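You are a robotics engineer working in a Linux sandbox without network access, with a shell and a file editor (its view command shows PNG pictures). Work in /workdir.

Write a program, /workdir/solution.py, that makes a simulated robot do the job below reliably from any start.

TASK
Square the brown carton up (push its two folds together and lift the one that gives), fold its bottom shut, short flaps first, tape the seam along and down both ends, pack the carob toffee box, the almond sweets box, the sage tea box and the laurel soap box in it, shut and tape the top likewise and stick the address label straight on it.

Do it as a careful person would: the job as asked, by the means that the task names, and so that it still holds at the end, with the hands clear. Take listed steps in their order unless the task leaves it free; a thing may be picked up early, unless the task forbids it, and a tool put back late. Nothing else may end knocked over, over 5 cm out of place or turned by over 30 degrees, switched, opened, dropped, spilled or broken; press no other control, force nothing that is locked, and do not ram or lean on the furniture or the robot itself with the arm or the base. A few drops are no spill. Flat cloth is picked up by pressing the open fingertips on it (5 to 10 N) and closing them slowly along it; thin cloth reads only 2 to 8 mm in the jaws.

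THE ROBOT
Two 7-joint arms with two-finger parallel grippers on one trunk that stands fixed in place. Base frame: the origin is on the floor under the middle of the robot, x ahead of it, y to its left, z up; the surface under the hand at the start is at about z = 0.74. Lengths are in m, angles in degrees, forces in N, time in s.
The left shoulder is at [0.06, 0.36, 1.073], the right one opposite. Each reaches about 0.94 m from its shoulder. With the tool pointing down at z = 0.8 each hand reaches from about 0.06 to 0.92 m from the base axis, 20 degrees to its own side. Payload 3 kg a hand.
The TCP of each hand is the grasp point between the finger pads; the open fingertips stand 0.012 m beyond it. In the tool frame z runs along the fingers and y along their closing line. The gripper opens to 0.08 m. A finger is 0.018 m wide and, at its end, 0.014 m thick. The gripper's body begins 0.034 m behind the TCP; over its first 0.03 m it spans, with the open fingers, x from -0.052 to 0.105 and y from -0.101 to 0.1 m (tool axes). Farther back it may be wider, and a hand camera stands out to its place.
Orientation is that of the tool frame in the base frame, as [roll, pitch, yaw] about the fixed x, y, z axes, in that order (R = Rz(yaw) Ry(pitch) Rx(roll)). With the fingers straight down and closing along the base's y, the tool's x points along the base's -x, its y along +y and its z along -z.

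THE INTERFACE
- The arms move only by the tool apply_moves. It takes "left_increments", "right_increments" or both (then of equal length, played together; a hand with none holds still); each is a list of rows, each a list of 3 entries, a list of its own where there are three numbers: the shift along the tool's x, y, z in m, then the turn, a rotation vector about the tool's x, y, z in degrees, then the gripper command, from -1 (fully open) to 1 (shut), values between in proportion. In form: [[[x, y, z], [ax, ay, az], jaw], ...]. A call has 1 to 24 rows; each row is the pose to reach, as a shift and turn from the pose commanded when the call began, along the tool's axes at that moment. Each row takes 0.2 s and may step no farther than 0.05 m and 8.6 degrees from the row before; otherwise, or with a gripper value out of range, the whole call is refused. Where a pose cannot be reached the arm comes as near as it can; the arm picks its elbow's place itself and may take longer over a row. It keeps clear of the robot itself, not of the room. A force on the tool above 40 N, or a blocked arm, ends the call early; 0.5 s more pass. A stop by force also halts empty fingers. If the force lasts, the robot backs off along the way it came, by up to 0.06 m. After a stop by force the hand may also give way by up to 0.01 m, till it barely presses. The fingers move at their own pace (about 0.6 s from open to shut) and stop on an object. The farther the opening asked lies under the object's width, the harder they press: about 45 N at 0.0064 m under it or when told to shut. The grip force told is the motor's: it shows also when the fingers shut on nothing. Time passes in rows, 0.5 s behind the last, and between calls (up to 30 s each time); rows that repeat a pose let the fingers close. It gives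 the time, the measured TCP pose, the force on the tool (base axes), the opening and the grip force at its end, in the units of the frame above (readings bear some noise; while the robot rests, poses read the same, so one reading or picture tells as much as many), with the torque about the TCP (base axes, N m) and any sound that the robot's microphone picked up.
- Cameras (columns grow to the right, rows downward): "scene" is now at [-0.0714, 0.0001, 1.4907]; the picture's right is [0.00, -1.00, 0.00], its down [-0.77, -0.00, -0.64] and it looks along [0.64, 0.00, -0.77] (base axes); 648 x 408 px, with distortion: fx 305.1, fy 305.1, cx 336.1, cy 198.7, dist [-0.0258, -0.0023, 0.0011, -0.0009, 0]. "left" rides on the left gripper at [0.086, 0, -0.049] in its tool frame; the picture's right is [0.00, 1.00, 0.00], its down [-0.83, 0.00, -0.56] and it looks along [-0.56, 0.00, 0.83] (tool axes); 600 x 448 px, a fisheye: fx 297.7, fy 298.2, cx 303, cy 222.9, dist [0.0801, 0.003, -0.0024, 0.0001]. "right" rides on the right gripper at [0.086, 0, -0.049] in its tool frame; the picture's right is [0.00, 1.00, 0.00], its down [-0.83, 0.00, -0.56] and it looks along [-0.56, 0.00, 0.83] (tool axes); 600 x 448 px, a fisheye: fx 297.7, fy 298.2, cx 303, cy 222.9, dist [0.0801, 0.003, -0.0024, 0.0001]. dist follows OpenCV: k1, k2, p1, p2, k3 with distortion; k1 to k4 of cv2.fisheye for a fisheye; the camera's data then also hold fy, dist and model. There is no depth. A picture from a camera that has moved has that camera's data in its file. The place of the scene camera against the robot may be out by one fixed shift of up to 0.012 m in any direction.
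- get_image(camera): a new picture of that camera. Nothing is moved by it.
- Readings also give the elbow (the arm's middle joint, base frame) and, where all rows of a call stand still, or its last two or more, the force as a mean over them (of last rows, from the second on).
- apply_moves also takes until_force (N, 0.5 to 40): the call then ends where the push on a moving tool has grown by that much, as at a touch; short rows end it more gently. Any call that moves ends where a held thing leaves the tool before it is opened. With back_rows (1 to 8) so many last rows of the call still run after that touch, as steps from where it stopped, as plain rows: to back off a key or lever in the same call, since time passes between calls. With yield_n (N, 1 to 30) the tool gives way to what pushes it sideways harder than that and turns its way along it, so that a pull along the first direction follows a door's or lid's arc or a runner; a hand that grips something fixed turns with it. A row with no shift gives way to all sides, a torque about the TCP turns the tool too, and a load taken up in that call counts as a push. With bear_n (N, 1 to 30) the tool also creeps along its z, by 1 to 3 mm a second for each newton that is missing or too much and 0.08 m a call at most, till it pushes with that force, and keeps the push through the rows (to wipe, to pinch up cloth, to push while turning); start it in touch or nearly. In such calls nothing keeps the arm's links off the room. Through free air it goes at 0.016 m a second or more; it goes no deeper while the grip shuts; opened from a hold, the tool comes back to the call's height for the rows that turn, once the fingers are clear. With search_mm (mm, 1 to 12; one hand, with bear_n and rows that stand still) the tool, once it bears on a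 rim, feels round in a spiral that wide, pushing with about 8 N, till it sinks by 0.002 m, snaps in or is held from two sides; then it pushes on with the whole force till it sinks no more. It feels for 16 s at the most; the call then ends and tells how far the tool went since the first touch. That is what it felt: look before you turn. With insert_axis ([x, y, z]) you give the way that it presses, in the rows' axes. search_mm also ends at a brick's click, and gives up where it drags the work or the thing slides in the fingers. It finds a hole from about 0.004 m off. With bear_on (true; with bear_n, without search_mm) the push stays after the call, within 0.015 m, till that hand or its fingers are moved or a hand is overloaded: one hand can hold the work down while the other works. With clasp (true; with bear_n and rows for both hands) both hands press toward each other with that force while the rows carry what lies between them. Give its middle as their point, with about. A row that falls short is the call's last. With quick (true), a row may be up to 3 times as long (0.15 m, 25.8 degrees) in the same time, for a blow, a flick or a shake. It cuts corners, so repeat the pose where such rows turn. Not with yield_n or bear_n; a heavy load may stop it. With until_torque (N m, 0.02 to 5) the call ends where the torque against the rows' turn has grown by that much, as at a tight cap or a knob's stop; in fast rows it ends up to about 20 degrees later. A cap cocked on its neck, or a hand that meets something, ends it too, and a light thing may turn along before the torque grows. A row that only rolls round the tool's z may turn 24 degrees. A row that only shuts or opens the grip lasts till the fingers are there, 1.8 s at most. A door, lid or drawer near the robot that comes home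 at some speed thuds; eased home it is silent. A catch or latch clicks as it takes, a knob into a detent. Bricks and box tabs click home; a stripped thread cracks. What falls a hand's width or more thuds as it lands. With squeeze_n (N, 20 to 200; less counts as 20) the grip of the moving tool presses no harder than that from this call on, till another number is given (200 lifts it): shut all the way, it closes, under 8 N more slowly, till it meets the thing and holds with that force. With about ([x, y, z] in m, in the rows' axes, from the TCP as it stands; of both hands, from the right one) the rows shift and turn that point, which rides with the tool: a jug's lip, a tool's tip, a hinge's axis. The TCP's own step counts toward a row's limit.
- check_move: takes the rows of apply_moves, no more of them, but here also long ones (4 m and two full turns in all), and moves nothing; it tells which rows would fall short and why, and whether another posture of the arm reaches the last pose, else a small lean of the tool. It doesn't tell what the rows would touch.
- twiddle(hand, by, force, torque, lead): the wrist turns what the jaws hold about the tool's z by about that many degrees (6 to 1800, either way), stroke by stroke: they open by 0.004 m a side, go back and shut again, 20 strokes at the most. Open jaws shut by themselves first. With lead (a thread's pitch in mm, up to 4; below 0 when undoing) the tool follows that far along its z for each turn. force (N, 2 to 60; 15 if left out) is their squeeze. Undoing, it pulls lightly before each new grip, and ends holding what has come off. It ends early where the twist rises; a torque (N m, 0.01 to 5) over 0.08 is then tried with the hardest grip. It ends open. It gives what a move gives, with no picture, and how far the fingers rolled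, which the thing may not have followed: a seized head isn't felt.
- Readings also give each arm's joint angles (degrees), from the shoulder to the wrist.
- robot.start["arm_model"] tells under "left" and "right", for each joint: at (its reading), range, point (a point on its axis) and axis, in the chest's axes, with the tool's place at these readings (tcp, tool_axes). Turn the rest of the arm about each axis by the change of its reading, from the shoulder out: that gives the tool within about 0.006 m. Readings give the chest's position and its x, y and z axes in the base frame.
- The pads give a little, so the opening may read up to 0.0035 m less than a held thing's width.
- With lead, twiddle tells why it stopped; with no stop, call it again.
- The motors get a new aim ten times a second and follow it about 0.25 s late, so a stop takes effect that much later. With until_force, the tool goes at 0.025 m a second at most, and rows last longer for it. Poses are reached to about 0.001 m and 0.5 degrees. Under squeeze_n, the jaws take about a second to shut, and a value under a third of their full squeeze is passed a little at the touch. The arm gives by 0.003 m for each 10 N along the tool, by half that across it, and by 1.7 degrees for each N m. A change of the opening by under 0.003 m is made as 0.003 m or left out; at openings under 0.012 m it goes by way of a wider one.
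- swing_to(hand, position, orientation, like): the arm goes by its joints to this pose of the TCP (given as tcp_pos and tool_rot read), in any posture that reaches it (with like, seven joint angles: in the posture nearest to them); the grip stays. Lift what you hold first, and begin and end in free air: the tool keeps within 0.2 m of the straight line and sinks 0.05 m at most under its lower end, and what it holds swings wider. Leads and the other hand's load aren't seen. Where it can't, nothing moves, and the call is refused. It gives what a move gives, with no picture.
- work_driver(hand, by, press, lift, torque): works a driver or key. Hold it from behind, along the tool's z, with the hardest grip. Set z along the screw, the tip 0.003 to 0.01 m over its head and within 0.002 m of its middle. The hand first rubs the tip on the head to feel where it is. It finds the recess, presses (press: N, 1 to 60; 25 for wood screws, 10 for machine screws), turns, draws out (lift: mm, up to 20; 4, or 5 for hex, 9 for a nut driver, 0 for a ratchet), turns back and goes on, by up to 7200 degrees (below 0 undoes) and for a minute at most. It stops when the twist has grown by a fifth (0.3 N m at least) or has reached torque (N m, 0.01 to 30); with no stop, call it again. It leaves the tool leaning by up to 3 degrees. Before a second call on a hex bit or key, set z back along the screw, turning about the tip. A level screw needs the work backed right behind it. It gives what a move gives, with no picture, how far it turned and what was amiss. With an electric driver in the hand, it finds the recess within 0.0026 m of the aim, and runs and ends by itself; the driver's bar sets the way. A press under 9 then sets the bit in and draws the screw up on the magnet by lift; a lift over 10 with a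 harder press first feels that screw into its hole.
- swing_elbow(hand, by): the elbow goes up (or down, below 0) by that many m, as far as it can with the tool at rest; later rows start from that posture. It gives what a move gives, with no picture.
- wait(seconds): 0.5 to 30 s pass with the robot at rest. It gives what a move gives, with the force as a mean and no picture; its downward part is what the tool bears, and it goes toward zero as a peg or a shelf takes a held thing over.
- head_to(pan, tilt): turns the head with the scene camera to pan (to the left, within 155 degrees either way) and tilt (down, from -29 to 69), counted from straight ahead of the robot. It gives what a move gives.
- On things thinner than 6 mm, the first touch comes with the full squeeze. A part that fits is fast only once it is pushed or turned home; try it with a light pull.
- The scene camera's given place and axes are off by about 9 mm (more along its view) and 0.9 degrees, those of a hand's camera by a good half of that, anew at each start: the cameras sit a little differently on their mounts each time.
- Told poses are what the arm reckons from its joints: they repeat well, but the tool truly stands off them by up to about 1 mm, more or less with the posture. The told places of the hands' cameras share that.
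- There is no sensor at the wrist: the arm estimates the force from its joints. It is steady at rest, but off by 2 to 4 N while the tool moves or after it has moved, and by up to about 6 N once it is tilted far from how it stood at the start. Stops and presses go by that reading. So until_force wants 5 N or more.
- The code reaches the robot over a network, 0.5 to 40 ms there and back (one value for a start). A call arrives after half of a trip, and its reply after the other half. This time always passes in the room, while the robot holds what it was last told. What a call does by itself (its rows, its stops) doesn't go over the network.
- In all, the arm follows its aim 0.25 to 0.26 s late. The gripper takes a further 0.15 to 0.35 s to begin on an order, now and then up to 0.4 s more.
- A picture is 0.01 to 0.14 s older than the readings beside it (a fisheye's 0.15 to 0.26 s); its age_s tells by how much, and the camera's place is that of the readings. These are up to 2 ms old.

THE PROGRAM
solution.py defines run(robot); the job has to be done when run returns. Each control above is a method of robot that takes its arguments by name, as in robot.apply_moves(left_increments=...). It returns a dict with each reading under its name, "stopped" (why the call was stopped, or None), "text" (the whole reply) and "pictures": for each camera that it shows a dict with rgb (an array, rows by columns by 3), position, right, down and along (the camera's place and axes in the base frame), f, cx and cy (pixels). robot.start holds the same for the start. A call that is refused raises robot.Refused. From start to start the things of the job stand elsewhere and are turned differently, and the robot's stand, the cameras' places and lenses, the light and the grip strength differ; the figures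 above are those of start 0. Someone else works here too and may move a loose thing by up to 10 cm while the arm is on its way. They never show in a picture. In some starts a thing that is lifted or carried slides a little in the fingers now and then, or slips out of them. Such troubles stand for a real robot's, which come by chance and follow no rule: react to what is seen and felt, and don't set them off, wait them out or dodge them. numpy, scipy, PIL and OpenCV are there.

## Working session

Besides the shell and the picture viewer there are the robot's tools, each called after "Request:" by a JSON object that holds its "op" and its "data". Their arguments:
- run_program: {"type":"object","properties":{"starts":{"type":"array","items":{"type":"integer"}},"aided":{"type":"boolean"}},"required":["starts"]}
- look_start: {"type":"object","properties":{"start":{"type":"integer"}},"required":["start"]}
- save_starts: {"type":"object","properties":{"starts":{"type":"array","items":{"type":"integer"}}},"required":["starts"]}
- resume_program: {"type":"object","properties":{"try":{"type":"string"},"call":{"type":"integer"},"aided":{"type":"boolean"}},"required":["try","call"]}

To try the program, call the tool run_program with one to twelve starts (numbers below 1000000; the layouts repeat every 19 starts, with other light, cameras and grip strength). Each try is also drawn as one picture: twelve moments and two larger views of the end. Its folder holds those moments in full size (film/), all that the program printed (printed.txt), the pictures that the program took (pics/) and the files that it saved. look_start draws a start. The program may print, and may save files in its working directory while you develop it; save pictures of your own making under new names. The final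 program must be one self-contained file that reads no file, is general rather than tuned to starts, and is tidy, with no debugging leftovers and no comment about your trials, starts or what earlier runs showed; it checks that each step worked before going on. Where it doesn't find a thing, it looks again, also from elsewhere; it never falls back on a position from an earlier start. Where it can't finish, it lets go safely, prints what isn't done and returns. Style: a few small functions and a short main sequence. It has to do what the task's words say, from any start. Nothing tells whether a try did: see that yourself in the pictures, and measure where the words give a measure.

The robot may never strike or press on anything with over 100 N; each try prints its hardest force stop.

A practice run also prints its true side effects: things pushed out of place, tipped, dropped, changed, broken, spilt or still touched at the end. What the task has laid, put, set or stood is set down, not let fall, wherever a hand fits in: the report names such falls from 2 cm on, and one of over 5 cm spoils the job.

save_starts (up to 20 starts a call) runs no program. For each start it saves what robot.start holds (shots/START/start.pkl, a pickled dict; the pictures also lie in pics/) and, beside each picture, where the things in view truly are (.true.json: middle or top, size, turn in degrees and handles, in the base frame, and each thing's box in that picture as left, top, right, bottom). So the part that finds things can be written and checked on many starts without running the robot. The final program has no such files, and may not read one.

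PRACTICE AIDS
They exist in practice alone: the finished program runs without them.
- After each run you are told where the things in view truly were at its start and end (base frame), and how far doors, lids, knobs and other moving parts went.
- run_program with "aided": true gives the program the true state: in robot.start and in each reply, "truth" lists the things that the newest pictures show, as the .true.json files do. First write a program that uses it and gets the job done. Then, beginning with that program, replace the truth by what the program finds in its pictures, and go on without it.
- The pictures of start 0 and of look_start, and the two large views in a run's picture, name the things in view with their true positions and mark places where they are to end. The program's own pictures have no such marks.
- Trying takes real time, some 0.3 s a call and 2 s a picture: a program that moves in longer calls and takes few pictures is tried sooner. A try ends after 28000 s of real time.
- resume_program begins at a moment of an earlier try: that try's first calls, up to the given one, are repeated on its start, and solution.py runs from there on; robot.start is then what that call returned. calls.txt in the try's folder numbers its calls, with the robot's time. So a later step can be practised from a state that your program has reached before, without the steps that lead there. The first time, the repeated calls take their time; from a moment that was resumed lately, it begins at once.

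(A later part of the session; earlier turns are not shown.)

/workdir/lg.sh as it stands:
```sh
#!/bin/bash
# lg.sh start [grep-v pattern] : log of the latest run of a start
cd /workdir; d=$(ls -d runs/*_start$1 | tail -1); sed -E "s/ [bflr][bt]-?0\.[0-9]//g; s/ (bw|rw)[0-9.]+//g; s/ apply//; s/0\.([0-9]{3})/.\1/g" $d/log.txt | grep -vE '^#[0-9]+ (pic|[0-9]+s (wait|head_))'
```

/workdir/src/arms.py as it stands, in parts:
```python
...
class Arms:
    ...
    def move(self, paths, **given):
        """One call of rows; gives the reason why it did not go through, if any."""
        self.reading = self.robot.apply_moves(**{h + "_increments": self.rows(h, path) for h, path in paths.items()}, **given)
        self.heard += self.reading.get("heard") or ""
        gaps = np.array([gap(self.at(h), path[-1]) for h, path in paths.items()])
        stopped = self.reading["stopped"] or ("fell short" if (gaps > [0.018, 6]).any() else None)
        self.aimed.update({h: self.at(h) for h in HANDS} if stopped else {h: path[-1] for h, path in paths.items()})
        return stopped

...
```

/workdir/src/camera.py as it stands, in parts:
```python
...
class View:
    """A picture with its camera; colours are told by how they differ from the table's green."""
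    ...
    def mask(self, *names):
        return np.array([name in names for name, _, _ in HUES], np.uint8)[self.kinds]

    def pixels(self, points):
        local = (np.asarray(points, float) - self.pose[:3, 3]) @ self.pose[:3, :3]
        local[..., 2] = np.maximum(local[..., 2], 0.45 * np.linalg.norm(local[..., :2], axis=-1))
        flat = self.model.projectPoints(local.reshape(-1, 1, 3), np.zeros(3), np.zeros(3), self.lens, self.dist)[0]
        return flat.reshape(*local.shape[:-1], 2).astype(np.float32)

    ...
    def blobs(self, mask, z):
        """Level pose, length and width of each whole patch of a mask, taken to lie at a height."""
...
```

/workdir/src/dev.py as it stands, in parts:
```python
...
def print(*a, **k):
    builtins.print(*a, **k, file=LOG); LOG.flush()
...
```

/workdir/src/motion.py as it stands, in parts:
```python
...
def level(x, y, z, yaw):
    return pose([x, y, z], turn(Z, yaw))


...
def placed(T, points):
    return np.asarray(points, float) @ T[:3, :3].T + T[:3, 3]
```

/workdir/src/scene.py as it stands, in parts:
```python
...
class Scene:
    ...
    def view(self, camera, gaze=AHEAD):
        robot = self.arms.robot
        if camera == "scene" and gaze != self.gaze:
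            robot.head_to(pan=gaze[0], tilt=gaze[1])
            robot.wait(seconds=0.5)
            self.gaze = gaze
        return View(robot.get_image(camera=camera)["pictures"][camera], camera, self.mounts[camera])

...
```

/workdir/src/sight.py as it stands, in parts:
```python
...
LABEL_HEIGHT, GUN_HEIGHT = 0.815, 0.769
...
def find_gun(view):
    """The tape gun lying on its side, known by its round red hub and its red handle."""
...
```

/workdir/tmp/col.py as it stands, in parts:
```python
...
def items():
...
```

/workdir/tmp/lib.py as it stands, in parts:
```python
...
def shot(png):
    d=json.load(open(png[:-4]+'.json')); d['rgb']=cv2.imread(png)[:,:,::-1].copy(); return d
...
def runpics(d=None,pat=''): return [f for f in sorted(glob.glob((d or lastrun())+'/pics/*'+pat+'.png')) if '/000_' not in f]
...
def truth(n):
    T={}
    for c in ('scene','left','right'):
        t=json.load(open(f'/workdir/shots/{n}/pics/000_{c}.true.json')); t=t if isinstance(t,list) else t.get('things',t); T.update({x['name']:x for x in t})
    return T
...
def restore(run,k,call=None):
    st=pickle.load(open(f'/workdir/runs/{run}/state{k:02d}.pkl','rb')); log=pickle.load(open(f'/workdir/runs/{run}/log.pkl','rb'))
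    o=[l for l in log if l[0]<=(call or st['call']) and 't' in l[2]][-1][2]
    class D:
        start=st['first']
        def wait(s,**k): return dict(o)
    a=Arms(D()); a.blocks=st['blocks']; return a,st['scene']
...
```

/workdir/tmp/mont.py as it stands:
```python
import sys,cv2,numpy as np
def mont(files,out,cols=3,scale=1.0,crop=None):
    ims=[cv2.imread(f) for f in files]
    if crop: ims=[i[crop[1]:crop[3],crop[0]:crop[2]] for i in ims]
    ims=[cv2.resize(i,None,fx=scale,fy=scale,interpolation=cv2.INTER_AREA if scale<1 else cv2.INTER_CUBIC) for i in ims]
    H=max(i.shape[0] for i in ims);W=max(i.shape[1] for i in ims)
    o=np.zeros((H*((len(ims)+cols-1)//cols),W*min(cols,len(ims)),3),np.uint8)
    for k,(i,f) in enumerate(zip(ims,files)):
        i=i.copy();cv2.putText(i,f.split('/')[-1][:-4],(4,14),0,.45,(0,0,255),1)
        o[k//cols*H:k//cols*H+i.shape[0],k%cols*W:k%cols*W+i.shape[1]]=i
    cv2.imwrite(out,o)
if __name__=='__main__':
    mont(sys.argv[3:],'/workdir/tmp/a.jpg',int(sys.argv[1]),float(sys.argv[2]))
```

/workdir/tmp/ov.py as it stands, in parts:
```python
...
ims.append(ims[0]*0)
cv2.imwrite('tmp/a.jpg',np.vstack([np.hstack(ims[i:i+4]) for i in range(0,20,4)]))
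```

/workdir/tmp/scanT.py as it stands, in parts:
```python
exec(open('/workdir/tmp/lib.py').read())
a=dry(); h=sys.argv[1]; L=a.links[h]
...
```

Request:
{"op": "run_program", "data": {"starts": [13,2,7,10,0,5], "aided": true}}

```text
start 13: the program ran to its end; ended at 535 s after 316 calls; force stops 1, the hardest at 43 N; side effects: pp carton is still touched; pp carton front bottom is still touched; picture: runs/060_start13/film.png
truly, at the start (base frame, m): brown carton middle [0.445, -0.181, 0.742], turned -68.0 degrees; carob toffee box middle [0.333, 0.019, 0.756], turned -92.0 degrees; brown carton inside top [0.408, -0.196, 0.818], turned -68.0 degrees; almond sweets box middle [0.386, 0.112, 0.758], turned -11.0 degrees; sage tea box middle [0.476, 0.089, 0.76], turned -80.0 degrees; laurel soap box middle [0.479, 0.218, 0.755], turned 46.0 degrees; address label middle [0.599, 0.181, 0.815], turned -89.0 degrees; brown carton back top flap middle [0.579, -0.288, 0.751], turned to 0.0 degrees (shut 90.0, open 0.0); label feeder middle [0.625, 0.182, 0.777], turned -89.0 degrees; brown carton back wall middle [0.501, -0.32, 0.751], turned to 178.0 degrees (shut 90.0, open 0.0); brown carton front top flap middle [0.523, -0.149, 0.742], turned to 0.0 degrees (shut 90.0, open 0.0); brown carton left top flap middle [0.51, -0.128, 0.748], turned to 0.0 degrees (shut 90.0, open 0.0); brown carton left wall middle [0.436, -0.158, 0.748], turned to 2.0 degrees (shut 90.0, open 0.0); brown carton back bottom flap middle [0.424, -0.351, 0.751], turned to 0.0 degrees (shut 90.0, open 0.0); brown carton front bottom flap middle [0.367, -0.212, 0.742], turned to 0.0 degrees (shut 90.0, open 0.0); brown carton left bottom flap middle [0.361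, -0.188, 0.748], turned to 0.0 degrees (shut 90.0, open 0.0)
truly, at the end (base frame, m): brown carton middle [0.424, -0.101, 0.861], turned -145.0 degrees; carob toffee box middle [0.459, 0.34, 0.756], turned 1.0 degrees; brown carton inside top [0.468, -0.164, 0.901], turned -145.0 degrees; almond sweets box middle [0.36, 0.14, 0.758], turned 0.0 degrees; sage tea box middle [0.578, 0.379, 0.76], turned 0.0 degrees; laurel soap box middle [0.479, 0.218, 0.755], turned 46.0 degrees; brown carton back wall middle [0.511, -0.227, 0.861], turned to 90.1 degrees (shut 90.0, open 0.0); brown carton front bottom flap middle [0.446, -0.132, 0.909], turned to 87.4 degrees (shut 90.0, open 0.0); brown carton back bottom flap middle [0.49, -0.196, 0.909], turned to 87.6 degrees (shut 90.0, open 0.0); brown carton right bottom flap middle [0.415, -0.2, 0.904], turned to 89.5 degrees (shut 90.0, open 0.0); brown carton back top flap middle [0.511, -0.227, 0.778], turned to 0.4 degrees (shut 90.0, open 0.0); brown carton right wall middle [0.384, -0.222, 0.861], turned to 89.9 degrees (shut 90.0, open 0.0); brown carton front top flap middle [0.424, -0.101, 0.778], turned to -0.2 degrees (shut 90.0, open 0.0); brown carton left top flap middle [0.551, -0.106, 0.782], turned to -0.0 degrees (shut 90.0, open 0.0); brown carton right top flap middle [0.384, -0.222, 0.782], turned to 0.0 degrees (shut 90.0, open 0.0); red tape gun middle [0.551, -0.542, 0.769], turned 2.0 degrees
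truly, parts that move: brown carton back top flap turns from 90 (shut) to 0 (open) degrees: 0 at the start, 0 to 6.6 on the way, 0.4 at the end; brown carton back wall turns from 90 (shut) to 0 (open) degrees: 178 at the start, 45 to 178 on the way, 90.1 at the end; brown carton front top flap turns from 90 (shut) to 0 (open) degrees: 0 at the start, -1.8 to 2 on the way, -0.2 at the end; brown carton left top flap turns from 90 (shut) to 0 (open) degrees: 0 at the start, 0 to 0 on the way, -0 at the end; brown carton left wall turns from 90 (shut) to 0 (open) degrees: 2 at the start, 2 to 135 on the way, 89.9 at the end; brown carton back bottom flap turns from 90 (shut) to 0 (open) degrees: 0 at the start, -45 to 90.3 on the way, 87.6 at the end; brown carton front bottom flap turns from 90 (shut) to 0 (open) degrees: 0 at the start, -44.9 to 90.3 on the way, 87.4 at the end; brown carton left bottom flap turns from 90 (shut) to 0 (open) degrees: 0 at the start, -0.2 to 106.5 on the way, 89.5 at the end
in turn_over Failed('a move was stopped (stopped in row 21 (left hand): the force on the tool passed its limit at 43 N (the readings are from after the stop); the commanded pose is now the measured one)')

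start 2: the program ran to its end; ended at 326 s after 184 calls; force stops 0; side effects: none; picture: runs/060_start2/film.png
truly, at the start (base frame, m): brown carton middle [0.405, -0.175, 0.742], turned -90.0 degrees; carob toffee box middle [0.333, -0.025, 0.756], turned -179.0 degrees; brown carton inside top [0.365, -0.175, 0.818], turned -90.0 degrees; almond sweets box middle [0.368, 0.108, 0.758], turned 166.0 degrees; sage tea box middle [0.503, -0.034, 0.76], turned -175.0 degrees; laurel soap box middle [0.39, 0.211, 0.755], turned 57.0 degrees; address label middle [0.535, 0.08, 0.815], turned -90.0 degrees; brown carton back top flap middle [0.489, -0.325, 0.751], turned to 0.0 degrees (shut 90.0, open 0.0); brown carton back wall middle [0.405, -0.325, 0.751], turned to 178.0 degrees (shut 90.0, open 0.0); red tape gun middle [0.444, -0.556, 0.769], turned 10.0 degrees; label feeder middle [0.561, 0.08, 0.777], turned -90.0 degrees; brown carton back bottom flap middle [0.321, -0.325, 0.751], turned to 0.0 degrees (shut 90.0, open 0.0); brown carton front top flap middle [0.489, -0.175, 0.742], turned to 0.0 degrees (shut 90.0, open 0.0); brown carton left top flap middle [0.485, -0.15, 0.748], turned to 0.0 degrees (shut 90.0, open 0.0); brown carton left wall middle [0.405, -0.15, 0.748], turned to 2.0 degrees (shut 90.0, open 0.0); leaflet middle [0.809, -0.25, 0.873], turned -90.0 degrees
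truly, at the end (base frame, m): brown carton middle [0.383, -0.165, 0.742], turned -78.0 degrees; carob toffee box middle [0.421, 0.38, 0.756], turned -179.0 degrees; almond sweets box middle [0.5, 0.28, 0.758], turned -180.0 degrees; sage tea box middle [0.621, 0.279, 0.76], turned 180.0 degrees; laurel soap box middle [0.39, 0.211, 0.755], turned 57.0 degrees; address label middle [0.535, 0.08, 0.815], turned -90.0 degrees; brown carton back top flap middle [0.474, -0.19, 0.889], turned to 0.1 degrees (shut 90.0, open 0.0); brown carton back wall middle [0.393, -0.208, 0.889], turned to 106.9 degrees (shut 90.0, open 0.0); brown carton back bottom flap middle [0.311, -0.226, 0.889], turned to 0.0 degrees (shut 90.0, open 0.0); brown carton right top flap middle [0.488, -0.269, 0.815], turned to -0.0 degrees (shut 90.0, open 0.0)
truly, parts that move: brown carton back top flap turns from 90 (shut) to 0 (open) degrees: 0 at the start, 0 to 0.1 on the way, 0.1 at the end; brown carton back wall turns from 90 (shut) to 0 (open) degrees: 178 at the start, 46.4 to 178 on the way, 106.9 at the end; brown carton back bottom flap turns from 90 (shut) to 0 (open) degrees: 0 at the start, 0 to 0 on the way, 0 at the end; brown carton front top flap turns from 90 (shut) to 0 (open) degrees: 0 at the start, 0 to 0 on the way, 0 at the end; brown carton left top flap turns from 90 (shut) to 0 (open) degrees: 0 at the start, 0 to 0 on the way, 0 at the end; brown carton left wall turns from 90 (shut) to 0 (open) degrees: 2 at the start, 2 to 133.6 on the way, 73.1 at the end; brown carton front bottom flap turns from 90 (shut) to 0 (open) degrees: 0 at the start, 0 to 0.2 on the way, 0.2 at the end; brown carton left bottom flap turns from 90 (shut) to 0 (open) degrees: 0 at the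 start, 0 to 0.4 on the way, 0.3 at the end
in stand_up Failed('the arms find no way to their next place')

start 7: the program ran to its end; ended at 247 s after 148 calls; force stops 1, the hardest at 40 N; side effects: none; picture: runs/060_start7/film.png
truly, at the start (base frame, m): brown carton middle [0.586, -0.197, 0.742], turned 177.0 degrees; carob toffee box middle [0.38, 0.117, 0.756], turned -91.0 degrees; brown carton inside top [0.588, -0.158, 0.818], turned 177.0 degrees; almond sweets box middle [0.371, 0.218, 0.758], turned -93.0 degrees; sage tea box middle [0.556, 0.21, 0.76], turned 173.0 degrees; laurel soap box middle [0.469, 0.004, 0.755], turned -49.0 degrees; address label middle [0.635, 0.08, 0.815], turned -90.0 degrees; brown carton front top flap middle [0.582, -0.281, 0.742], turned to 0.0 degrees (shut 90.0, open 0.0); brown carton back top flap middle [0.432, -0.273, 0.751], turned to 0.0 degrees (shut 90.0, open 0.0); brown carton left top flap middle [0.607, -0.278, 0.748], turned to 0.0 degrees (shut 90.0, open 0.0); brown carton left wall middle [0.611, -0.199, 0.748], turned to 2.0 degrees (shut 90.0, open 0.0); brown carton back wall middle [0.436, -0.189, 0.751], turned to 178.0 degrees (shut 90.0, open 0.0); brown carton right wall middle [0.411, -0.188, 0.744], turned to 2.0 degrees (shut 90.0, open 0.0); label feeder middle [0.661, 0.08, 0.777], turned -90.0 degrees; brown carton left bottom flap middle [0.615, -0.119, 0.748], turned to 0.0 degrees (shut 90.0, open 0.0); brown carton front bottom flap middle [0.591, -0.114, 0.742], turned to 0.0 degrees (shut 90.0, open 0.0)
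truly, at the end (base frame, m): brown carton middle [0.46, -0.175, 0.742], turned -85.0 degrees; carob toffee box middle [0.48, 0.319, 0.756], turned 1.0 degrees; brown carton inside top [0.42, -0.178, 0.818], turned -85.0 degrees; almond sweets box middle [0.371, 0.218, 0.758], turned -93.0 degrees; sage tea box middle [0.556, 0.21, 0.76], turned 173.0 degrees; laurel soap box middle [0.599, 0.321, 0.755], turned 0.0 degrees; address label middle [0.635, 0.08, 0.815], turned -90.0 degrees; brown carton right wall middle [0.475, -0.343, 0.772], turned to 23.7 degrees (shut 90.0, open 0.0); brown carton back wall middle [0.472, -0.311, 0.806], turned to 156.3 degrees (shut 90.0, open 0.0); brown carton left wall middle [0.457, -0.143, 0.776], turned to 23.7 degrees (shut 90.0, open 0.0); brown carton right bottom flap middle [0.396, -0.351, 0.772], turned to -0.0 degrees (shut 90.0, open 0.0); brown carton right top flap middle [0.555, -0.336, 0.772], turned to -0.0 degrees (shut 90.0, open 0.0); brown carton back bottom flap middle [0.389, -0.319, 0.806], turned to 0.4 degrees (shut 90.0, open 0.0); brown carton left top flap middle [0.537, -0.135, 0.776], turned to 0.0 degrees (shut 90.0, open 0.0); brown carton left bottom flap middle [0.377, -0.15, 0.775], turned to 0.4 degrees (shut 90.0, open 0.0); brown carton back top flap middle [0.556, -0.304, 0.806], turned to 0.4 degrees (shut 90.0, open 0.0)
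truly, parts that move: brown carton front top flap turns from 90 (shut) to 0 (open) degrees: 0 at the start, 0 to 0.1 on the way, 0.1 at the end; brown carton back top flap turns from 90 (shut) to 0 (open) degrees: 0 at the start, 0 to 0.6 on the way, 0.4 at the end; brown carton left top flap turns from 90 (shut) to 0 (open) degrees: 0 at the start, 0 to 0 on the way, 0 at the end; brown carton left wall turns from 90 (shut) to 0 (open) degrees: 2 at the start, 2 to 70.7 on the way, 23.7 at the end; brown carton back wall turns from 90 (shut) to 0 (open) degrees: 178 at the start, 109.4 to 178 on the way, 156.3 at the end; brown carton right wall turns from 90 (shut) to 0 (open) degrees: 2 at the start, 2 to 23.7 on the way, 23.7 at the end; brown carton left bottom flap turns from 90 (shut) to 0 (open) degrees: 0 at the start, 0 to 0.4 on the way, 0.4 at the end; brown carton front bottom flap turns from 90 (shut) to 0 (open) degrees: 0 at the start, 0 to 0.1 on the way, 0.1 at the end
in square_up Failed('a move was stopped (stopped in row 16 (left hand): the force on the tool passed its limit at 40 N (the readings are from after the stop); the commanded pose is now the measured one)')

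start 10: the program ran to its end; ended at 470 s after 280 calls; force stops 0; side effects: pp carton back top is still touched; pp gun is still touched; picture: runs/060_start10/film.png
truly, at the start (base frame, m): brown carton middle [0.416, -0.182, 0.742], turned -20.0 degrees; carob toffee box middle [0.502, 0.068, 0.756], turned -11.0 degrees; brown carton inside top [0.403, -0.219, 0.818], turned -20.0 degrees; almond sweets box middle [0.393, 0.173, 0.758], turned -2.0 degrees; sage tea box middle [0.381, 0.028, 0.76], turned -57.0 degrees; laurel soap box middle [0.513, 0.166, 0.755], turned 71.0 degrees; address label middle [0.631, 0.048, 0.815], turned -74.0 degrees; brown carton back bottom flap middle [0.528, -0.313, 0.751], turned to 0.0 degrees (shut 90.0, open 0.0); brown carton front bottom flap middle [0.387, -0.261, 0.742], turned to 0.0 degrees (shut 90.0, open 0.0); label feeder middle [0.656, 0.055, 0.777], turned -74.0 degrees; brown carton left bottom flap middle [0.365, -0.248, 0.748], turned to 0.0 degrees (shut 90.0, open 0.0); brown carton back wall middle [0.557, -0.234, 0.751], turned to 178.0 degrees (shut 90.0, open 0.0); brown carton left wall middle [0.393, -0.173, 0.748], turned to 2.0 degrees (shut 90.0, open 0.0); brown carton left top flap middle [0.421, -0.098, 0.748], turned to 0.0 degrees (shut 90.0, open 0.0); brown carton front top flap middle [0.446, -0.103, 0.742], turned to 0.0 degrees (shut 90.0, open 0.0); red tape gun middle [0.479, -0.515, 0.769], turned -4.0 degrees
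truly, at the end (base frame, m): brown carton middle [0.33, 0.051, 0.862], turned 131.0 degrees; carob toffee box middle [0.482, 0.401, 0.756], turned 0.0 degrees; brown carton inside top [0.272, 0.001, 0.902], turned 131.0 degrees; almond sweets box middle [0.581, 0.281, 0.758], turned 0.0 degrees; sage tea box middle [0.462, 0.281, 0.76], turned 0.0 degrees; laurel soap box middle [0.513, 0.166, 0.755], turned 71.0 degrees; address label middle [0.631, 0.048, 0.815], turned -74.0 degrees; brown carton left wall middle [0.338, -0.077, 0.863], turned to 89.9 degrees (shut 90.0, open 0.0); red tape gun middle [0.254, -0.198, 0.784], turned -11.0 degrees; brown carton left bottom flap middle [0.313, -0.047, 0.907], turned to 86.7 degrees (shut 90.0, open 0.0); brown carton left top flap middle [0.338, -0.077, 0.783], turned to 0.1 degrees (shut 90.0, open 0.0); label feeder middle [0.656, 0.055, 0.777], turned -74.0 degrees; brown carton front bottom flap middle [0.309, 0.033, 0.934], turned to 46.7 degrees (shut 90.0, open 0.0); brown carton back bottom flap middle [0.234, -0.031, 0.935], turned to 45.4 degrees (shut 90.0, open 0.0); brown carton back wall middle [0.213, -0.049, 0.863], turned to 90.1 degrees (shut 90.0, open 0.0); brown carton front top flap middle [0.329, 0.049, 0.778], turned to 1.5 degrees (shut 90.0, open 0.0)
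truly, parts that move: brown carton back bottom flap turns from 90 (shut) to 0 (open) degrees: 0 at the start, -45.5 to 90.3 on the way, 45.4 at the end; brown carton front bottom flap turns from 90 (shut) to 0 (open) degrees: 0 at the start, -45.1 to 90.3 on the way, 46.7 at the end; brown carton left bottom flap turns from 90 (shut) to 0 (open) degrees: 0 at the start, -0.2 to 106.2 on the way, 86.7 at the end; brown carton back wall turns from 90 (shut) to 0 (open) degrees: 178 at the start, 45.8 to 178 on the way, 90.1 at the end; brown carton left wall turns from 90 (shut) to 0 (open) degrees: 2 at the start, 2 to 134.2 on the way, 89.9 at the end; brown carton left top flap turns from 90 (shut) to 0 (open) degrees: 0 at the start, 0 to 0.3 on the way, 0.1 at the end; brown carton front top flap turns from 90 (shut) to 0 (open) degrees: 0 at the start, -1.5 to 4.2 on the way, 1.5 at the end; brown carton back top flap turns from 90 (shut) to 0 (open) degrees: 0 at the start, 0 to 5.7 on the way, 2.1 at the end
in tape Failed('a move was stopped (stopped in row 9 (right hand): the held thing left the tool; the commanded pose is now the measured one)')

start 0: the program ran to its end; ended at 483 s after 282 calls; force stops 0; side effects: pp carton back bottom is still touched; pp carton front bottom is still touched; pp gun is still touched; picture: runs/060_start0/film.png
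truly, at the start (base frame, m): brown carton middle [0.557, -0.233, 0.742], turned -113.0 degrees; carob toffee box middle [0.452, -0.058, 0.756], turned -88.0 degrees; brown carton inside top [0.52, -0.218, 0.818], turned -113.0 degrees; almond sweets box middle [0.396, 0.173, 0.758], turned 113.0 degrees; sage tea box middle [0.393, 0.041, 0.76], turned 93.0 degrees; laurel soap box middle [0.5, 0.209, 0.755], turned 101.0 degrees; address label middle [0.648, 0.0, 0.815], turned -116.0 degrees; brown carton back top flap middle [0.576, -0.404, 0.751], turned to 0.0 degrees (shut 90.0, open 0.0); brown carton back wall middle [0.499, -0.371, 0.751], turned to 178.0 degrees (shut 90.0, open 0.0); brown carton front top flap middle [0.634, -0.266, 0.742], turned to 0.0 degrees (shut 90.0, open 0.0); brown carton left top flap middle [0.64, -0.241, 0.748], turned to 0.0 degrees (shut 90.0, open 0.0); brown carton back bottom flap middle [0.421, -0.339, 0.751], turned to 0.0 degrees (shut 90.0, open 0.0); label feeder middle [0.671, -0.011, 0.777], turned -116.0 degrees; brown carton left wall middle [0.567, -0.21, 0.748], turned to 2.0 degrees (shut 90.0, open 0.0); brown carton front bottom flap middle [0.48, -0.2, 0.742], turned to 0.0 degrees (shut 90.0, open 0.0); brown carton left bottom flap middle [0.493, -0.179, 0.748], turned to 0.0 degrees (shut 90.0, open 0.0)
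truly, at the end (base frame, m): brown carton middle [0.448, -0.149, 0.861], turned -146.0 degrees; carob toffee box middle [0.44, 0.32, 0.756], turned 0.0 degrees; brown carton inside top [0.49, -0.213, 0.901], turned -146.0 degrees; almond sweets box middle [0.396, 0.173, 0.758], turned 113.0 degrees; sage tea box middle [0.622, 0.2, 0.76], turned -180.0 degrees; laurel soap box middle [0.5, 0.209, 0.755], turned 101.0 degrees; address label middle [0.648, 0.0, 0.815], turned -116.0 degrees; brown carton left bottom flap middle [0.54, -0.178, 0.903], turned to 90.0 degrees (shut 90.0, open 0.0); red tape gun middle [0.352, -0.302, 1.01], turned 40.0 degrees; brown carton front bottom flap middle [0.469, -0.181, 0.907], turned to 90.3 degrees (shut 90.0, open 0.0); brown carton back bottom flap middle [0.506, -0.249, 0.907], turned to 90.3 degrees (shut 90.0, open 0.0); brown carton left wall middle [0.572, -0.158, 0.861], turned to 87.4 degrees (shut 90.0, open 0.0); brown carton back wall middle [0.528, -0.28, 0.861], turned to 92.6 degrees (shut 90.0, open 0.0); brown carton right bottom flap middle [0.436, -0.252, 0.903], turned to 90.0 degrees (shut 90.0, open 0.0); brown carton left top flap middle [0.572, -0.158, 0.781], turned to 0.0 degrees (shut 90.0, open 0.0); brown carton right wall middle [0.403, -0.272, 0.861], turned to 87.4 degrees (shut 90.0, open 0.0)
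truly, parts that move: brown carton back top flap turns from 90 (shut) to 0 (open) degrees: 0 at the start, 0 to 6.6 on the way, 1.9 at the end; brown carton back wall turns from 90 (shut) to 0 (open) degrees: 178 at the start, 46 to 178 on the way, 92.6 at the end; brown carton front top flap turns from 90 (shut) to 0 (open) degrees: 0 at the start, -2.6 to 0.6 on the way, 0.6 at the end; brown carton left top flap turns from 90 (shut) to 0 (open) degrees: 0 at the start, 0 to 0 on the way, 0 at the end; brown carton back bottom flap turns from 90 (shut) to 0 (open) degrees: 0 at the start, -45.7 to 90.3 on the way, 90.3 at the end; brown carton left wall turns from 90 (shut) to 0 (open) degrees: 2 at the start, 2 to 134 on the way, 87.4 at the end; brown carton front bottom flap turns from 90 (shut) to 0 (open) degrees: 0 at the start, -45 to 90.3 on the way, 90.3 at the end; brown carton left bottom flap turns from 90 (shut) to 0 (open) degrees: 0 at the start, 0 to 107.3 on the way, 90 at the end
in tape Failed('a move was stopped (fell short)')

start 5: the program ran to its end; ended at 543 s after 321 calls; force stops 0; side effects: none; picture: runs/060_start5/film.png
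truly, at the start (base frame, m): brown carton middle [0.362, -0.209, 0.742], turned -68.0 degrees; carob toffee box middle [0.306, 0.054, 0.756], turned 44.0 degrees; brown carton inside top [0.326, -0.223, 0.818], turned -68.0 degrees; almond sweets box middle [0.49, 0.23, 0.758], turned 71.0 degrees; sage tea box middle [0.429, -0.015, 0.76], turned 95.0 degrees; laurel soap box middle [0.456, 0.093, 0.755], turned 122.0 degrees; address label middle [0.593, 0.069, 0.815], turned -79.0 degrees; label feeder middle [0.619, 0.074, 0.777], turned -79.0 degrees; brown carton back top flap middle [0.496, -0.316, 0.751], turned to 0.0 degrees (shut 90.0, open 0.0); brown carton back wall middle [0.419, -0.348, 0.751], turned to 178.0 degrees (shut 90.0, open 0.0); brown carton front top flap middle [0.44, -0.177, 0.742], turned to 0.0 degrees (shut 90.0, open 0.0); brown carton left top flap middle [0.427, -0.155, 0.748], turned to 0.0 degrees (shut 90.0, open 0.0); brown carton left wall middle [0.353, -0.185, 0.748], turned to 2.0 degrees (shut 90.0, open 0.0); brown carton back bottom flap middle [0.341, -0.379, 0.751], turned to 0.0 degrees (shut 90.0, open 0.0); red tape gun middle [0.459, -0.529, 0.769], turned 6.0 degrees; brown carton front bottom flap middle [0.285, -0.24, 0.742], turned to 0.0 degrees (shut 90.0, open 0.0)
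truly, at the end (base frame, m): brown carton middle [0.351, -0.007, 0.861], turned 138.0 degrees; carob toffee box middle [0.54, 0.34, 0.756], turned -180.0 degrees; brown carton inside top [0.299, -0.065, 0.901], turned 138.0 degrees; almond sweets box middle [0.49, 0.23, 0.758], turned 71.0 degrees; sage tea box middle [0.42, 0.34, 0.76], turned 180.0 degrees; laurel soap box middle [0.659, 0.281, 0.755], turned 180.0 degrees; address label middle [0.593, 0.069, 0.815], turned -79.0 degrees; red tape gun middle [0.462, -0.528, 0.769], turned 7.0 degrees; brown carton left wall middle [0.375, -0.133, 0.861], turned to 89.9 degrees (shut 90.0, open 0.0); brown carton left bottom flap middle [0.347, -0.107, 0.905], turned to 86.8 degrees (shut 90.0, open 0.0); brown carton back bottom flap middle [0.267, -0.101, 0.933], turned to 47.2 degrees (shut 90.0, open 0.0)
truly, parts that move: brown carton back top flap turns from 90 (shut) to 0 (open) degrees: 0 at the start, 0 to 6.3 on the way, 1.8 at the end; brown carton back wall turns from 90 (shut) to 0 (open) degrees: 178 at the start, 45.3 to 178 on the way, 90.1 at the end; brown carton front top flap turns from 90 (shut) to 0 (open) degrees: 0 at the start, -2.4 to 5.7 on the way, -0.2 at the end; brown carton left top flap turns from 90 (shut) to 0 (open) degrees: 0 at the start, 0 to 0 on the way, 0 at the end; brown carton left wall turns from 90 (shut) to 0 (open) degrees: 2 at the start, 2 to 134.7 on the way, 89.9 at the end; brown carton back bottom flap turns from 90 (shut) to 0 (open) degrees: 0 at the start, -45.6 to 90.3 on the way, 47.2 at the end; brown carton front bottom flap turns from 90 (shut) to 0 (open) degrees: 0 at the start, -45.1 to 90.3 on the way, 47.9 at the end; brown carton left bottom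 flap turns from 90 (shut) to 0 (open) degrees: 0 at the start, -0.4 to 106.6 on the way, 86.8 at the end
in tape Failed('the carton does not look as it should')
```

```bash
cd /workdir
f(){ ./lg.sh $1 | grep -A$3 "$2" | cut -c1-${4:-190}; }; echo == 10; f 10 '^STEP 6' 60 | tail -19; echo == 5; f 5 '^STEP 6' 70 | sed -n 12,32p;  echo == 0; f 0 '^STEP 6' 60 | tail -7 | cut -c1-400
```

```text
== 10
#260 433s L[.445 -.219 1.042] F[1.2 1.1 -0.7] w11 bb49.2 bt2.1 fb41.8 lb88.4 rb88.6
  ready 0 / 1 3.16 r2l0 2s
  look (.488,-.189,-145) [89 41 85 48 86] sh0.92 err[-5 0] yaw-0.1 tilt90 bb49 fb42 lb88 lw88 rb89 1s
#265 437s L[.444 -.223 .945] F[2.9 -2.5 3.9] w64 bb62.5 fb65.1 lb89.0 lw87.6 rb89.0
#266 439s L[.444 -.223 .923] F[1.2 0.2 12.7] w63 bb89.4 fb90.0 lb89.7 lw87.5 rb89.7
#267 442s R[.619 -.103 1.035] F[-1.3 -1.4 -4.3] w22 bb89.6 fb90.0 lb89.7 lw87.5 rb89.7
#268 443s R[.609 -.110 1.036] F[4.0 1.3 -4.7] w22 bb89.6 fb90.0 lb89.7 lw87.5 rb89.7
#269 448s R[.557 -.145 1.099] F[5.5 3.2 -0.7] w24 bb89.9 fb90.3 lb90.0 lw87.5 rb90.0
#270 451s L[.313 -.069 .972] F[2.0 0.1 2.9] w64 bb49.4 fb49.4 lb86.9 lw89.9 rb86.9
#271 455s R[.421 -.241 1.098] F[-0.4 -1.2 -4.1] w22 bb46.3 fb48.4 ft1.2 lb86.8 lw89.9 rb86.8
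#272 457s L[.493 -.089 .999] F[1.1 0.0 0.0] w64 bb46.2 fb47.2 ft1.2 lb86.7 lw89.9 rb86.7
#273 459s L[.539 -.155 .929] F[1.1 0.6 0.1] w64 bb46.2 fb47.1 ft1.2 lb86.7 lw89.9
#274 461s L[.539 -.155 .915] F[-0.1 0.4 -0.1] w64 bb46.2 fb47.1 ft1.2 lb86.7 lw89.9
#275 466s R[.315 -.315 1.059] F[-0.2 -0.5 -3.7] w22 bb45.5 fb46.8 ft1.1 lb86.7 lw89.9
#276 468s R[.298 -.328 1.028] F[-0.7 -4.7 5.0] w22 bb45.5 fb46.8 ft4.2 lb86.7 lw89.9
#277 470s R[.298 -.327 .979] F[-2.0 0.2 0.1] w0 bb45.4 fb46.7 ft1.5 lb86.7 lw89.9 heard: thud stopped in row 9 (right hand): the held thing left the tool; the commanded pose is now the measu
run:1527 tape:1381 play:287
['3.44 r0l0'] [0.87, 0.92, 0.85, 0.89, 0.92]
END 280 in tape Failed('a move was stopped (stopped in row 9 (right hand): the held thing left the tool; the commanded pose is now the measured one)')
== 5
#274 454s R[.422 -.551 .813] F[-2.0 0.7 -5.0] w22 bb49.2 bt1.8 fb42.0 lb88.4 rb88.6
#275 458s R[.421 -.551 1.050] F[-2.1 -0.1 -5.6] w22 bb49.2 bt1.8 fb42.0 lb88.4 rb88.6
#276 461s R[.420 -.550 1.215] F[-1.9 -0.8 -4.5] w22 bb49.2 bt1.8 fb42.0 lb88.4 rb88.6
#277 465s swing R[.651 -.077 1.215] F[-0.9 -1.5 -4.5] w22 bb49.2 bt1.8 fb42.0 lb88.4 rb88.6
#278 466s R[.651 -.077 1.185] F[-1.2 -1.1 -3.0] w22 bb49.2 bt1.8 fb42.0 lb88.4 rb88.6
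  enter right True dq [ 1 -1 -1  0  1  0 -1] [-23  38  44  77  55  98  74]
#279 469s L[.437 -.200 1.042] F[1.4 2.7 0.9] w12 bb49.2 bt1.8 fb42.0 lb88.4 rb88.6
  ready 0 / 1 3.20 r2l0 2s
  look (.481,-.173,-150) [88 42 86 52 86] sh0.71 err[-5 1] yaw-0.4 tilt90 bb49 fb42 lb88 lw88 rb89 1s
#284 473s L[.433 -.201 .944] F[1.1 2.7 6.7] w64 bb64.8 fb65.7 lb89.0 lw87.6 rb89.0
#285 475s L[.434 -.202 .923] F[0.4 0.7 13.5] w63 bb89.6 fb90.0 lb89.7 lw87.5 rb89.7
#286 478s R[.618 -.097 1.036] F[0.2 -1.4 -3.9] w22 bb89.8 fb90.0 lb89.7 lw87.5 rb89.7
#287 479s R[.608 -.104 1.036] F[3.4 2.4 -3.9] w22 bb89.8 fb90.0 lb89.7 lw87.5 rb89.7
#288 484s R[.553 -.135 1.099] F[2.2 1.2 -1.3] w25 bb90.1 fb90.3 lb90.0 lw87.5 rb90.0
#289 486s L[.316 -.038 .971] F[0.6 1.2 1.9] w64 bb50.1 fb49.7 lb86.9 lw89.9 rb86.9
#290 490s R[.410 -.220 1.098] F[-1.1 0.3 -3.4] w22 bb47.2 fb48.4 ft1.3 lb86.8 lw89.9 rb86.8
#291 492s L[.494 -.073 1.000] F[-0.9 1.4 1.3] w64 bb47.2 fb48.0 ft1.3 lb86.8 lw89.9 rb86.7
#292 495s L[.534 -.142 .929] F[0.6 1.5 1.2] w64 bb47.2 fb48.0 ft1.3 lb86.8 lw89.9
#293 496s L[.534 -.142 .915] F[0.1 1.0 1.2] w64 bb47.2 fb48.0 ft1.3 lb86.8 lw89.9
#294 502s R[.298 -.285 1.058] F[-2.0 -0.3 -3.7] w22 bb47.2 fb48.0 ft1.3 lb86.8 lw89.9
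#295 504s R[.281 -.295 1.028] F[-1.6 -6.4 6.7] w22 bb47.2 fb48.0 ft5.7 lb86.8 lw89.9
== 0
#276 476s R[.308 -.336 1.061] F[-1.6 -0.1 8.4] w22 bb90.3 fb90.3 lb90.0 lw87.4 rb90.0
#277 478s R[.292 -.348 1.028] F[-5.3 -1.5 10.5] w24 bb90.3 fb90.3 lb90.0 lw87.4 rb90.0 the right upper arm leant on something, up to 12 N
#278 480s R[.293 -.348 .974] F[-4.2 -2.5 19.2] w31 bb90.3 fb90.3 lb90.0 lw87.4 rb90.0 heard: rip, rip
#279 483s R[.321 -.330 1.004] F[-4.8 -3.8 23.2] w33 bb90.3 fb90.3 lb90.0 lw87.4 rb90.0 heard: rip
run:1527 tape:1381 play:287
['3.50 l0r0'] [0.7, 0.68, 0.74, 0.82, 0.65]
END 282 in tape Failed('a move was stopped (fell short)')
```

```bash
cd /workdir; f(){ ./lg.sh $1 | grep -A$3 "$2" | sed -E 's/ (lb|rb|bt|ft)[-0-9.]+//g' | cut -c1-${4:-150}; }; for s in 13 0; do echo == $s; f $s '^STEP 6' 70 | grep -vE 'ready|enter' | sed -n 2,27p; done; for s in 10 5; do f $s '^STEP 6' 12 | grep note; done; for s in 13 0 10 5; do python3 -c "
import pickle,glob
l=pickle.load(open('runs/060_start$s/log.pkl','rb')); print($s,max(o.get('right_gripper_force',0) for n,_,o in l))"; done
```

```text
== 13
#260 430s R[.519 -.569 .864] F[0.1 0.1 0.9] w12 bb46.6 fb42.7
  note tape g (.557,-.542,3) err[6 2] 0.5
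#263 433s R[.522 -.560 .863] F[0.0 1.0 0.8] w45 bb46.6 fb42.7
#264 434s R[.522 -.560 .823] F[-0.1 0.5 1.3] w45 bb46.6 fb42.7
#265 436s R[.522 -.560 .773] F[1.3 0.8 0.2] w45 bb46.6 fb42.7
#266 438s R[.522 -.560 .773] F[0.8 0.7 1.3] w22 bb46.6 fb42.7
#267 439s R[.522 -.560 .812] F[-1.1 3.4 -5.2] w22 bb46.6 fb42.7
#268 442s R[.522 -.561 1.050] F[0.4 1.2 -5.0] w22 bb46.6 fb42.7
#269 448s R[.633 -.055 1.187] F[2.3 4.0 -6.3] w22 bb46.6 fb42.7
#270 451s L[.429 -.195 1.041] F[-0.3 0.2 -0.6] w12 bb46.6 fb42.7
  look (.469,-.167,-143) [90 24 86 47 86] sh0.88 err[-5 -1] yaw-0.7 tilt90 bb47 fb43 lw90 1s
#275 455s L[.426 -.200 .943] F[0.5 -0.3 6.3] w64 bb64.0 fb67.3 lw89.9
#276 456s L[.427 -.201 .923] F[1.3 0.4 13.0] w63 bb89.5 fb90.0 lw89.9
#277 459s R[.597 -.077 1.036] F[1.3 3.7 -7.4] w22 bb89.8 fb90.0 lw89.9
#278 461s R[.587 -.084 1.036] F[5.8 6.8 -6.1] w22 bb89.8 fb90.0 lw89.9 heard: rip
#279 466s R[.536 -.122 1.097] F[-0.8 5.5 -7.1] w22 bb89.9 fb90.1 lw89.9 heard: rip
#280 468s L[.291 -.051 .971] F[0.5 -1.7 -1.9] w64 bb87.5 fb87.3 lw89.9 heard: rip
#281 472s R[.404 -.220 1.098] F[1.7 3.9 1.9] w22 bb87.6 fb87.3 heard: rip, rip, rip, rip
#282 474s L[.471 -.066 .999] F[0.6 -1.6 0.0] w64 bb87.6 fb87.3 lw89.9
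#283 477s L[.520 -.131 .929] F[0.5 -0.1 -0.2] w64 bb87.6 fb87.3 lw89.9
#284 478s L[.520 -.132 .924] F[-0.2 -0.7 14.2] w64 bb87.6 fb87.3 lw89.9
#285 483s R[.299 -.298 1.059] F[0.7 3.9 -5.0] w22 bb87.6 fb87.3 lw89.9
#286 485s R[.284 -.310 1.027] F[2.9 1.6 -3.1] w25 bb87.6 fb87.3 lw89.9 the right upper arm leant on something, up to 7 N
#287 488s R[.283 -.309 .970] F[-0.2 1.8 -5.4] w25 bb87.6 fb87.3 lw89.9 the right upper arm leant on something, up to 5 N heard: snap
#288 491s R[.310 -.289 .999] F[0.6 3.9 -7.5] w25 bb87.6 fb87.4 lw89.9
#289 496s L[.519 -.131 1.040] F[1.4 -0.8 -1.4] w64 R[.326 -.278 1.186] F[1.3 3.9 -6.0] w23 bb87.6 fb87.4 lw89.9
== 0
#245 416s R[.505 -.664 1.019] F[-0.1 -0.7 2.9] w14 bb49.0 fb41.9
#246 418s R[.503 -.664 .862] F[-1.5 0.6 0.9] w14 bb49.0 fb41.9
  note tape g (.540,-.633,-9) err[-5 2] -0.9
  NOT POISED []
#249 420s R[.502 -.643 .863] F[-0.2 -0.3 1.2] w14 bb49.0 fb41.9
  note tape g (.541,-.633,-8) err[-4 2] -0.4
#252 422s R[.503 -.644 .863] F[-0.3 2.1 0.2] w44 bb49.0 fb41.9
#253 423s R[.503 -.645 .823] F[-2.1 0.9 0.6] w44 bb49.0 fb41.9
#254 425s R[.503 -.645 .773] F[-2.1 1.6 1.4] w44 bb49.0 fb41.9
#255 427s R[.503 -.644 .773] F[-1.7 0.3 2.1] w22 bb49.0 fb41.9
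#256 428s R[.502 -.645 .813] F[0.7 1.7 -5.1] w22 bb49.0 fb41.9
#257 431s R[.504 -.644 1.050] F[-1.7 1.1 -2.9] w22 bb49.0 fb41.9
#258 435s R[.503 -.646 1.214] F[-0.2 -0.7 -4.0] w22 bb49.0 fb41.9
#259 439s swing R[.652 -.117 1.214] F[-3.6 1.9 -1.6] w22 bb49.0 fb41.9
#260 440s R[.650 -.117 1.186] F[-3.2 0.1 -3.2] w22 bb49.0 fb41.9
#261 443s L[.442 -.247 1.042] F[-0.1 0.6 -1.5] w12 bb49.0 fb41.9
  look (.486,-.218,-147) [88 43 79 47 86] sh0.65 err[-6 -1] yaw1.0 tilt90 bb49 fb42 lw88 1s
#266 447s L[.441 -.248 .944] F[-1.3 -0.2 4.9] w64 bb64.7 fb66.1 lw87.5
#267 449s L[.441 -.248 .923] F[1.7 0.7 12.2] w64 bb89.7 fb90.0 lw87.4
#268 452s R[.620 -.136 1.036] F[-0.5 1.0 0.1] w22 bb89.8 fb90.0 lw87.4
#269 453s R[.610 -.142 1.036] F[3.9 5.4 -2.1] w22 bb89.8 fb90.0 lw87.4
#270 458s R[.556 -.175 1.103] F[0.4 4.9 13.7] w23 bb90.3 fb90.3 lw87.5 heard: rip, rip
#271 461s L[.316 -.089 .970] F[0.8 -0.1 -0.8] w65 bb90.3 fb90.3 lw87.4 heard: rip
#272 465s R[.419 -.265 1.103] F[1.1 1.4 23.9] w22 bb90.3 fb90.3 heard: rip, rip, rip, rip
#273 467s L[.495 -.117 1.000] F[0.2 -0.7 -0.8] w65 bb90.3 fb90.3 lw87.4
#274 469s L[.538 -.184 .930] F[0.2 1.6 -0.1] w65 bb90.3 fb90.3 lw87.4
  note tape g (.476,-.514,-3) err[-3 1] 0.5
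  note tape g (.455,-.530,7) err[-4 -1] 1.0
13 34.4
0 45.5
10 30.0
5 27.6
```

```bash
cd /workdir; cat > tmp/t1.py <<'E'
exec(open('/workdir/tmp/lib.py').read())
print([ (n,truth(n)['red tape gun']['size']) for n in (0,5,10,13,7) if 'red tape gun' in truth(n)])
ims=[]
for s,call in ((13,262),(0,251),(5,0),(10,0)):
    run=f'060_start{s}'; st=pickle.load(open(f'runs/{run}/state06.pkl','rb')); log=pickle.load(open(f'runs/{run}/log.pkl','rb'))
    calls=[n for n,name,o in log if name=='get_image']; pics=runpics('runs/'+run)
    close_=[n for n,name,o in log if n>st['call'] and name=='apply_moves' and .04<o['right_gripper_width']<.05][0]
    c=max(n for n in calls if n<close_); f=pics[calls.index(c)]; o=[l for l in log if l[0]==c][0][2]
    t=[x for x in o['truth'] if 'gun' in x['name']][0]; v=View(shot(f),'right',st['scene']['mounts']['right'])
    G=level(*t['centre'],t['yaw']); E=find_gun(v); print(s,f,t['centre'],t['yaw'],(np.linalg.inv(G)@E)[:3,3].round(4),[(round(a,3),round(b,3)) for h,a,b in v.blobs(v.mask('red'),GUN_HEIGHT+.026)],(np.linalg.inv(G)@v.pose)[:3,3].round(3))
    im=v.rgb[:,:,::-1].astype(np.uint8).copy()
    for rim in cv2.findContours(v.mask('red'),cv2.RETR_EXTERNAL,cv2.CHAIN_APPROX_NONE)[0]: cv2.drawContours(im,[rim],-1,(255,255,0),1)
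    ring=placed(G,[[.037+.035*np.cos(a),.009+.035*np.sin(a),.026] for a in np.arange(0,6.3,.2)])
    for p in v.pixels(ring): cv2.circle(im,tuple(map(int,p.round())),1,(255,0,0),-1)
    ims.append(im[0:330,120:480])
cv2.imwrite('tmp/a.jpg',np.hstack(ims))
E
OMP_NUM_THREADS=1 python3 tmp/t1.py
```

```text
[(5, [0.307, 0.125, 0.058]), (10, [0.307, 0.125, 0.058])]
13 runs/060_start13/pics/289_right.png [0.551, -0.544, 0.769] 2.0 [0.0061 0.002  0.    ] [(np.float64(0.077), np.float64(0.076))] [-0.116 -0.017  0.129]
0 runs/060_start0/pics/278_right.png [0.545, -0.635, 0.769] -8.0 [-0.0042  0.0015  0.    ] [(np.float64(0.072), np.float64(0.068))] [-0.133 -0.014  0.131]
5 runs/060_start5/pics/300_right.png [0.459, -0.529, 0.769] 6.0 [-0.0044 -0.0003  0.    ] [(np.float64(0.074), np.float64(0.069))] [-0.131 -0.006  0.129]
10 runs/060_start10/pics/276_right.png [0.479, -0.515, 0.769] -4.0 [-0.0035  0.0008  0.    ] [(np.float64(0.074), np.float64(0.069))] [-0.128 -0.016  0.136]
```

View /workdir/tmp/a.jpg

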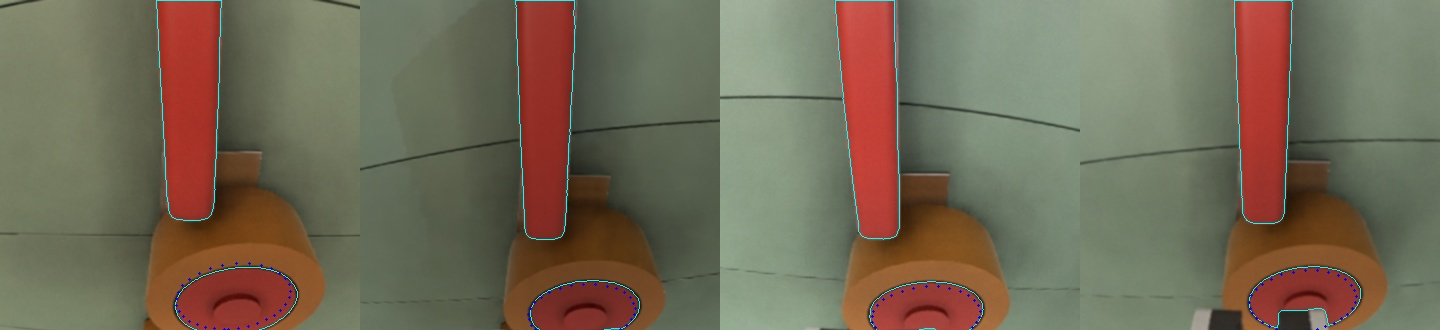

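```bash
cd /workdir; cat > tmp/t1.py <<'E'
exec(open('/workdir/tmp/lib.py').read())
for d in sorted(glob.glob('runs/053*')+glob.glob('runs/060*')):
    if not os.path.exists(d+'/log.pkl'): continue
    log=pickle.load(open(d+'/log.pkl','rb')); t=[x for n,_,o in log for x in o.get('truth',[]) if 'gun' in x['name']]
    if t: print(d[5:],{k:v for k,v in t[0].items() if k not in('box','name')})
print([(n,truth(n)['red tape gun']['size']) for n in range(19) if 'red tape gun' in truth(n)])
for s in (13,0,5,10):
    st=pickle.load(open(f'runs/060_start{s}/state06.pkl','rb')); T=st['scene']['mounts']['right']; print(s,T[:3,3].round(4),Rotation.from_matrix(T[:3,:3]).as_rotvec(degrees=True).round(2))
E
OMP_NUM_THREADS=1 python3 tmp/t1.py; python3 tmp/mont.py 3 0.7 runs/060_start13/pics/289_right.png runs/060_start0/pics/278_right.png $(ls runs/060_start13/pics/*_right.png | tail -6 | head -1) $(ls runs/060_start5/pics/30[1-9]_right.png | head -1) runs/060_start5/film/10*.png runs/060_start10/film/11*.png; ls runs/060_start13/pics | tail -40 | grep png | tr '\n' ' '
```

```text
053_start0 {'centre': [0.545, -0.635, 0.769], 'size': [0.307, 0.125, 0.058], 'yaw': -8.0, 'tilt': 0, 'foot_top_z': [0.74, 0.798], 'handles': [[0.45, -0.639, 0.769]]}
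053_start1 {'centre': [0.573, -0.595, 0.769], 'size': [0.307, 0.125, 0.058], 'yaw': -10.0, 'tilt': 0, 'foot_top_z': [0.74, 0.798], 'handles': [[0.478, -0.596, 0.769]]}
053_start14 {'centre': [0.473, -0.645, 0.769], 'size': [0.307, 0.125, 0.058], 'yaw': 10.0, 'tilt': 0, 'foot_top_z': [0.74, 0.798], 'handles': [[0.384, -0.679, 0.769]]}
053_start16 {'centre': [0.6, -0.468, 0.769], 'size': [0.307, 0.125, 0.058], 'yaw': -8.0, 'tilt': 0, 'foot_top_z': [0.74, 0.798], 'handles': [[0.505, -0.472, 0.769]]}
053_start3 {'centre': [0.444, -0.556, 0.769], 'size': [0.307, 0.125, 0.058], 'yaw': 10.0, 'tilt': 0, 'foot_top_z': [0.74, 0.798], 'handles': [[0.355, -0.589, 0.769]]}
053_start9 {'centre': [0.498, -0.414, 0.769], 'size': [0.307, 0.125, 0.058], 'yaw': 27.0, 'tilt': 0, 'foot_top_z': [0.74, 0.798], 'handles': [[0.422, -0.472, 0.769]]}
060_start0 {'centre': [0.545, -0.635, 0.769], 'size': [0.307, 0.125, 0.058], 'yaw': -8.0, 'tilt': 0, 'foot_top_z': [0.74, 0.798], 'handles': [[0.45, -0.639, 0.769]]}
060_start10 {'centre': [0.479, -0.515, 0.769], 'size': [0.307, 0.125, 0.058], 'yaw': -4.0, 'tilt': 0, 'foot_top_z': [0.74, 0.798], 'handles': [[0.384, -0.527, 0.769]]}
060_start13 {'centre': [0.551, -0.544, 0.769], 'size': [0.307, 0.125, 0.058], 'yaw': 2.0, 'tilt': 0, 'foot_top_z': [0.74, 0.798], 'handles': [[0.458, -0.563, 0.769]]}
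060_start2 {'centre': [0.444, -0.556, 0.769], 'size': [0.307, 0.125, 0.058], 'yaw': 10.0, 'tilt': 0, 'foot_top_z': [0.74, 0.798], 'handles': [[0.355, -0.589, 0.769]]}
060_start5 {'centre': [0.459, -0.529, 0.769], 'size': [0.307, 0.125, 0.058], 'yaw': 6.0, 'tilt': 0, 'foot_top_z': [0.74, 0.798], 'handles': [[0.368, -0.556, 0.769]]}
060_start7 {'centre': [0.544, -0.556, 0.769], 'size': [0.307, 0.125, 0.058], 'yaw': 10.0, 'tilt': 0, 'foot_top_z': [0.74, 0.798], 'handles': [[0.455, -0.589, 0.769]]}
[(1, [0.307, 0.125, 0.058]), (2, [0.307, 0.125, 0.058]), (5, [0.307, 0.125, 0.058]), (9, [0.307, 0.125, 0.058]), (10, [0.307, 0.125, 0.058]), (11, [0.307, 0.125, 0.058]), (14, [0.307, 0.125, 0.058]), (15, [0.307, 0.125, 0.058]), (16, [0.307, 0.125, 0.058]), (17, [0.307, 0.125, 0.058])]
13 [0.0047 0.0018 0.0083] [-0.48  0.01 -0.05]
0 [-0.0026 -0.0031  0.0021] [ 0.01  0.   -0.46]
5 [ 0.008  -0.0024  0.0048] [0.11 0.61 0.04]
10 [0.0014 0.0036 0.001 ] [-0.46  0.13 -0.34]
273_left.png 274_right.png 275_scene.png 284_left.png 285_right.png 286_scene.png 289_right.png 300_left.png 301_right.png 302_scene.png 329_right.png 330_left.png 331_right.png 332_scene.png 337_left.png 338_right.png 339_scene.png 344_left.png 345_right.png 346_scene.png ls: cannot access 'runs/060_start5/pics/30[1-9]_right.png': No such file or directory
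```

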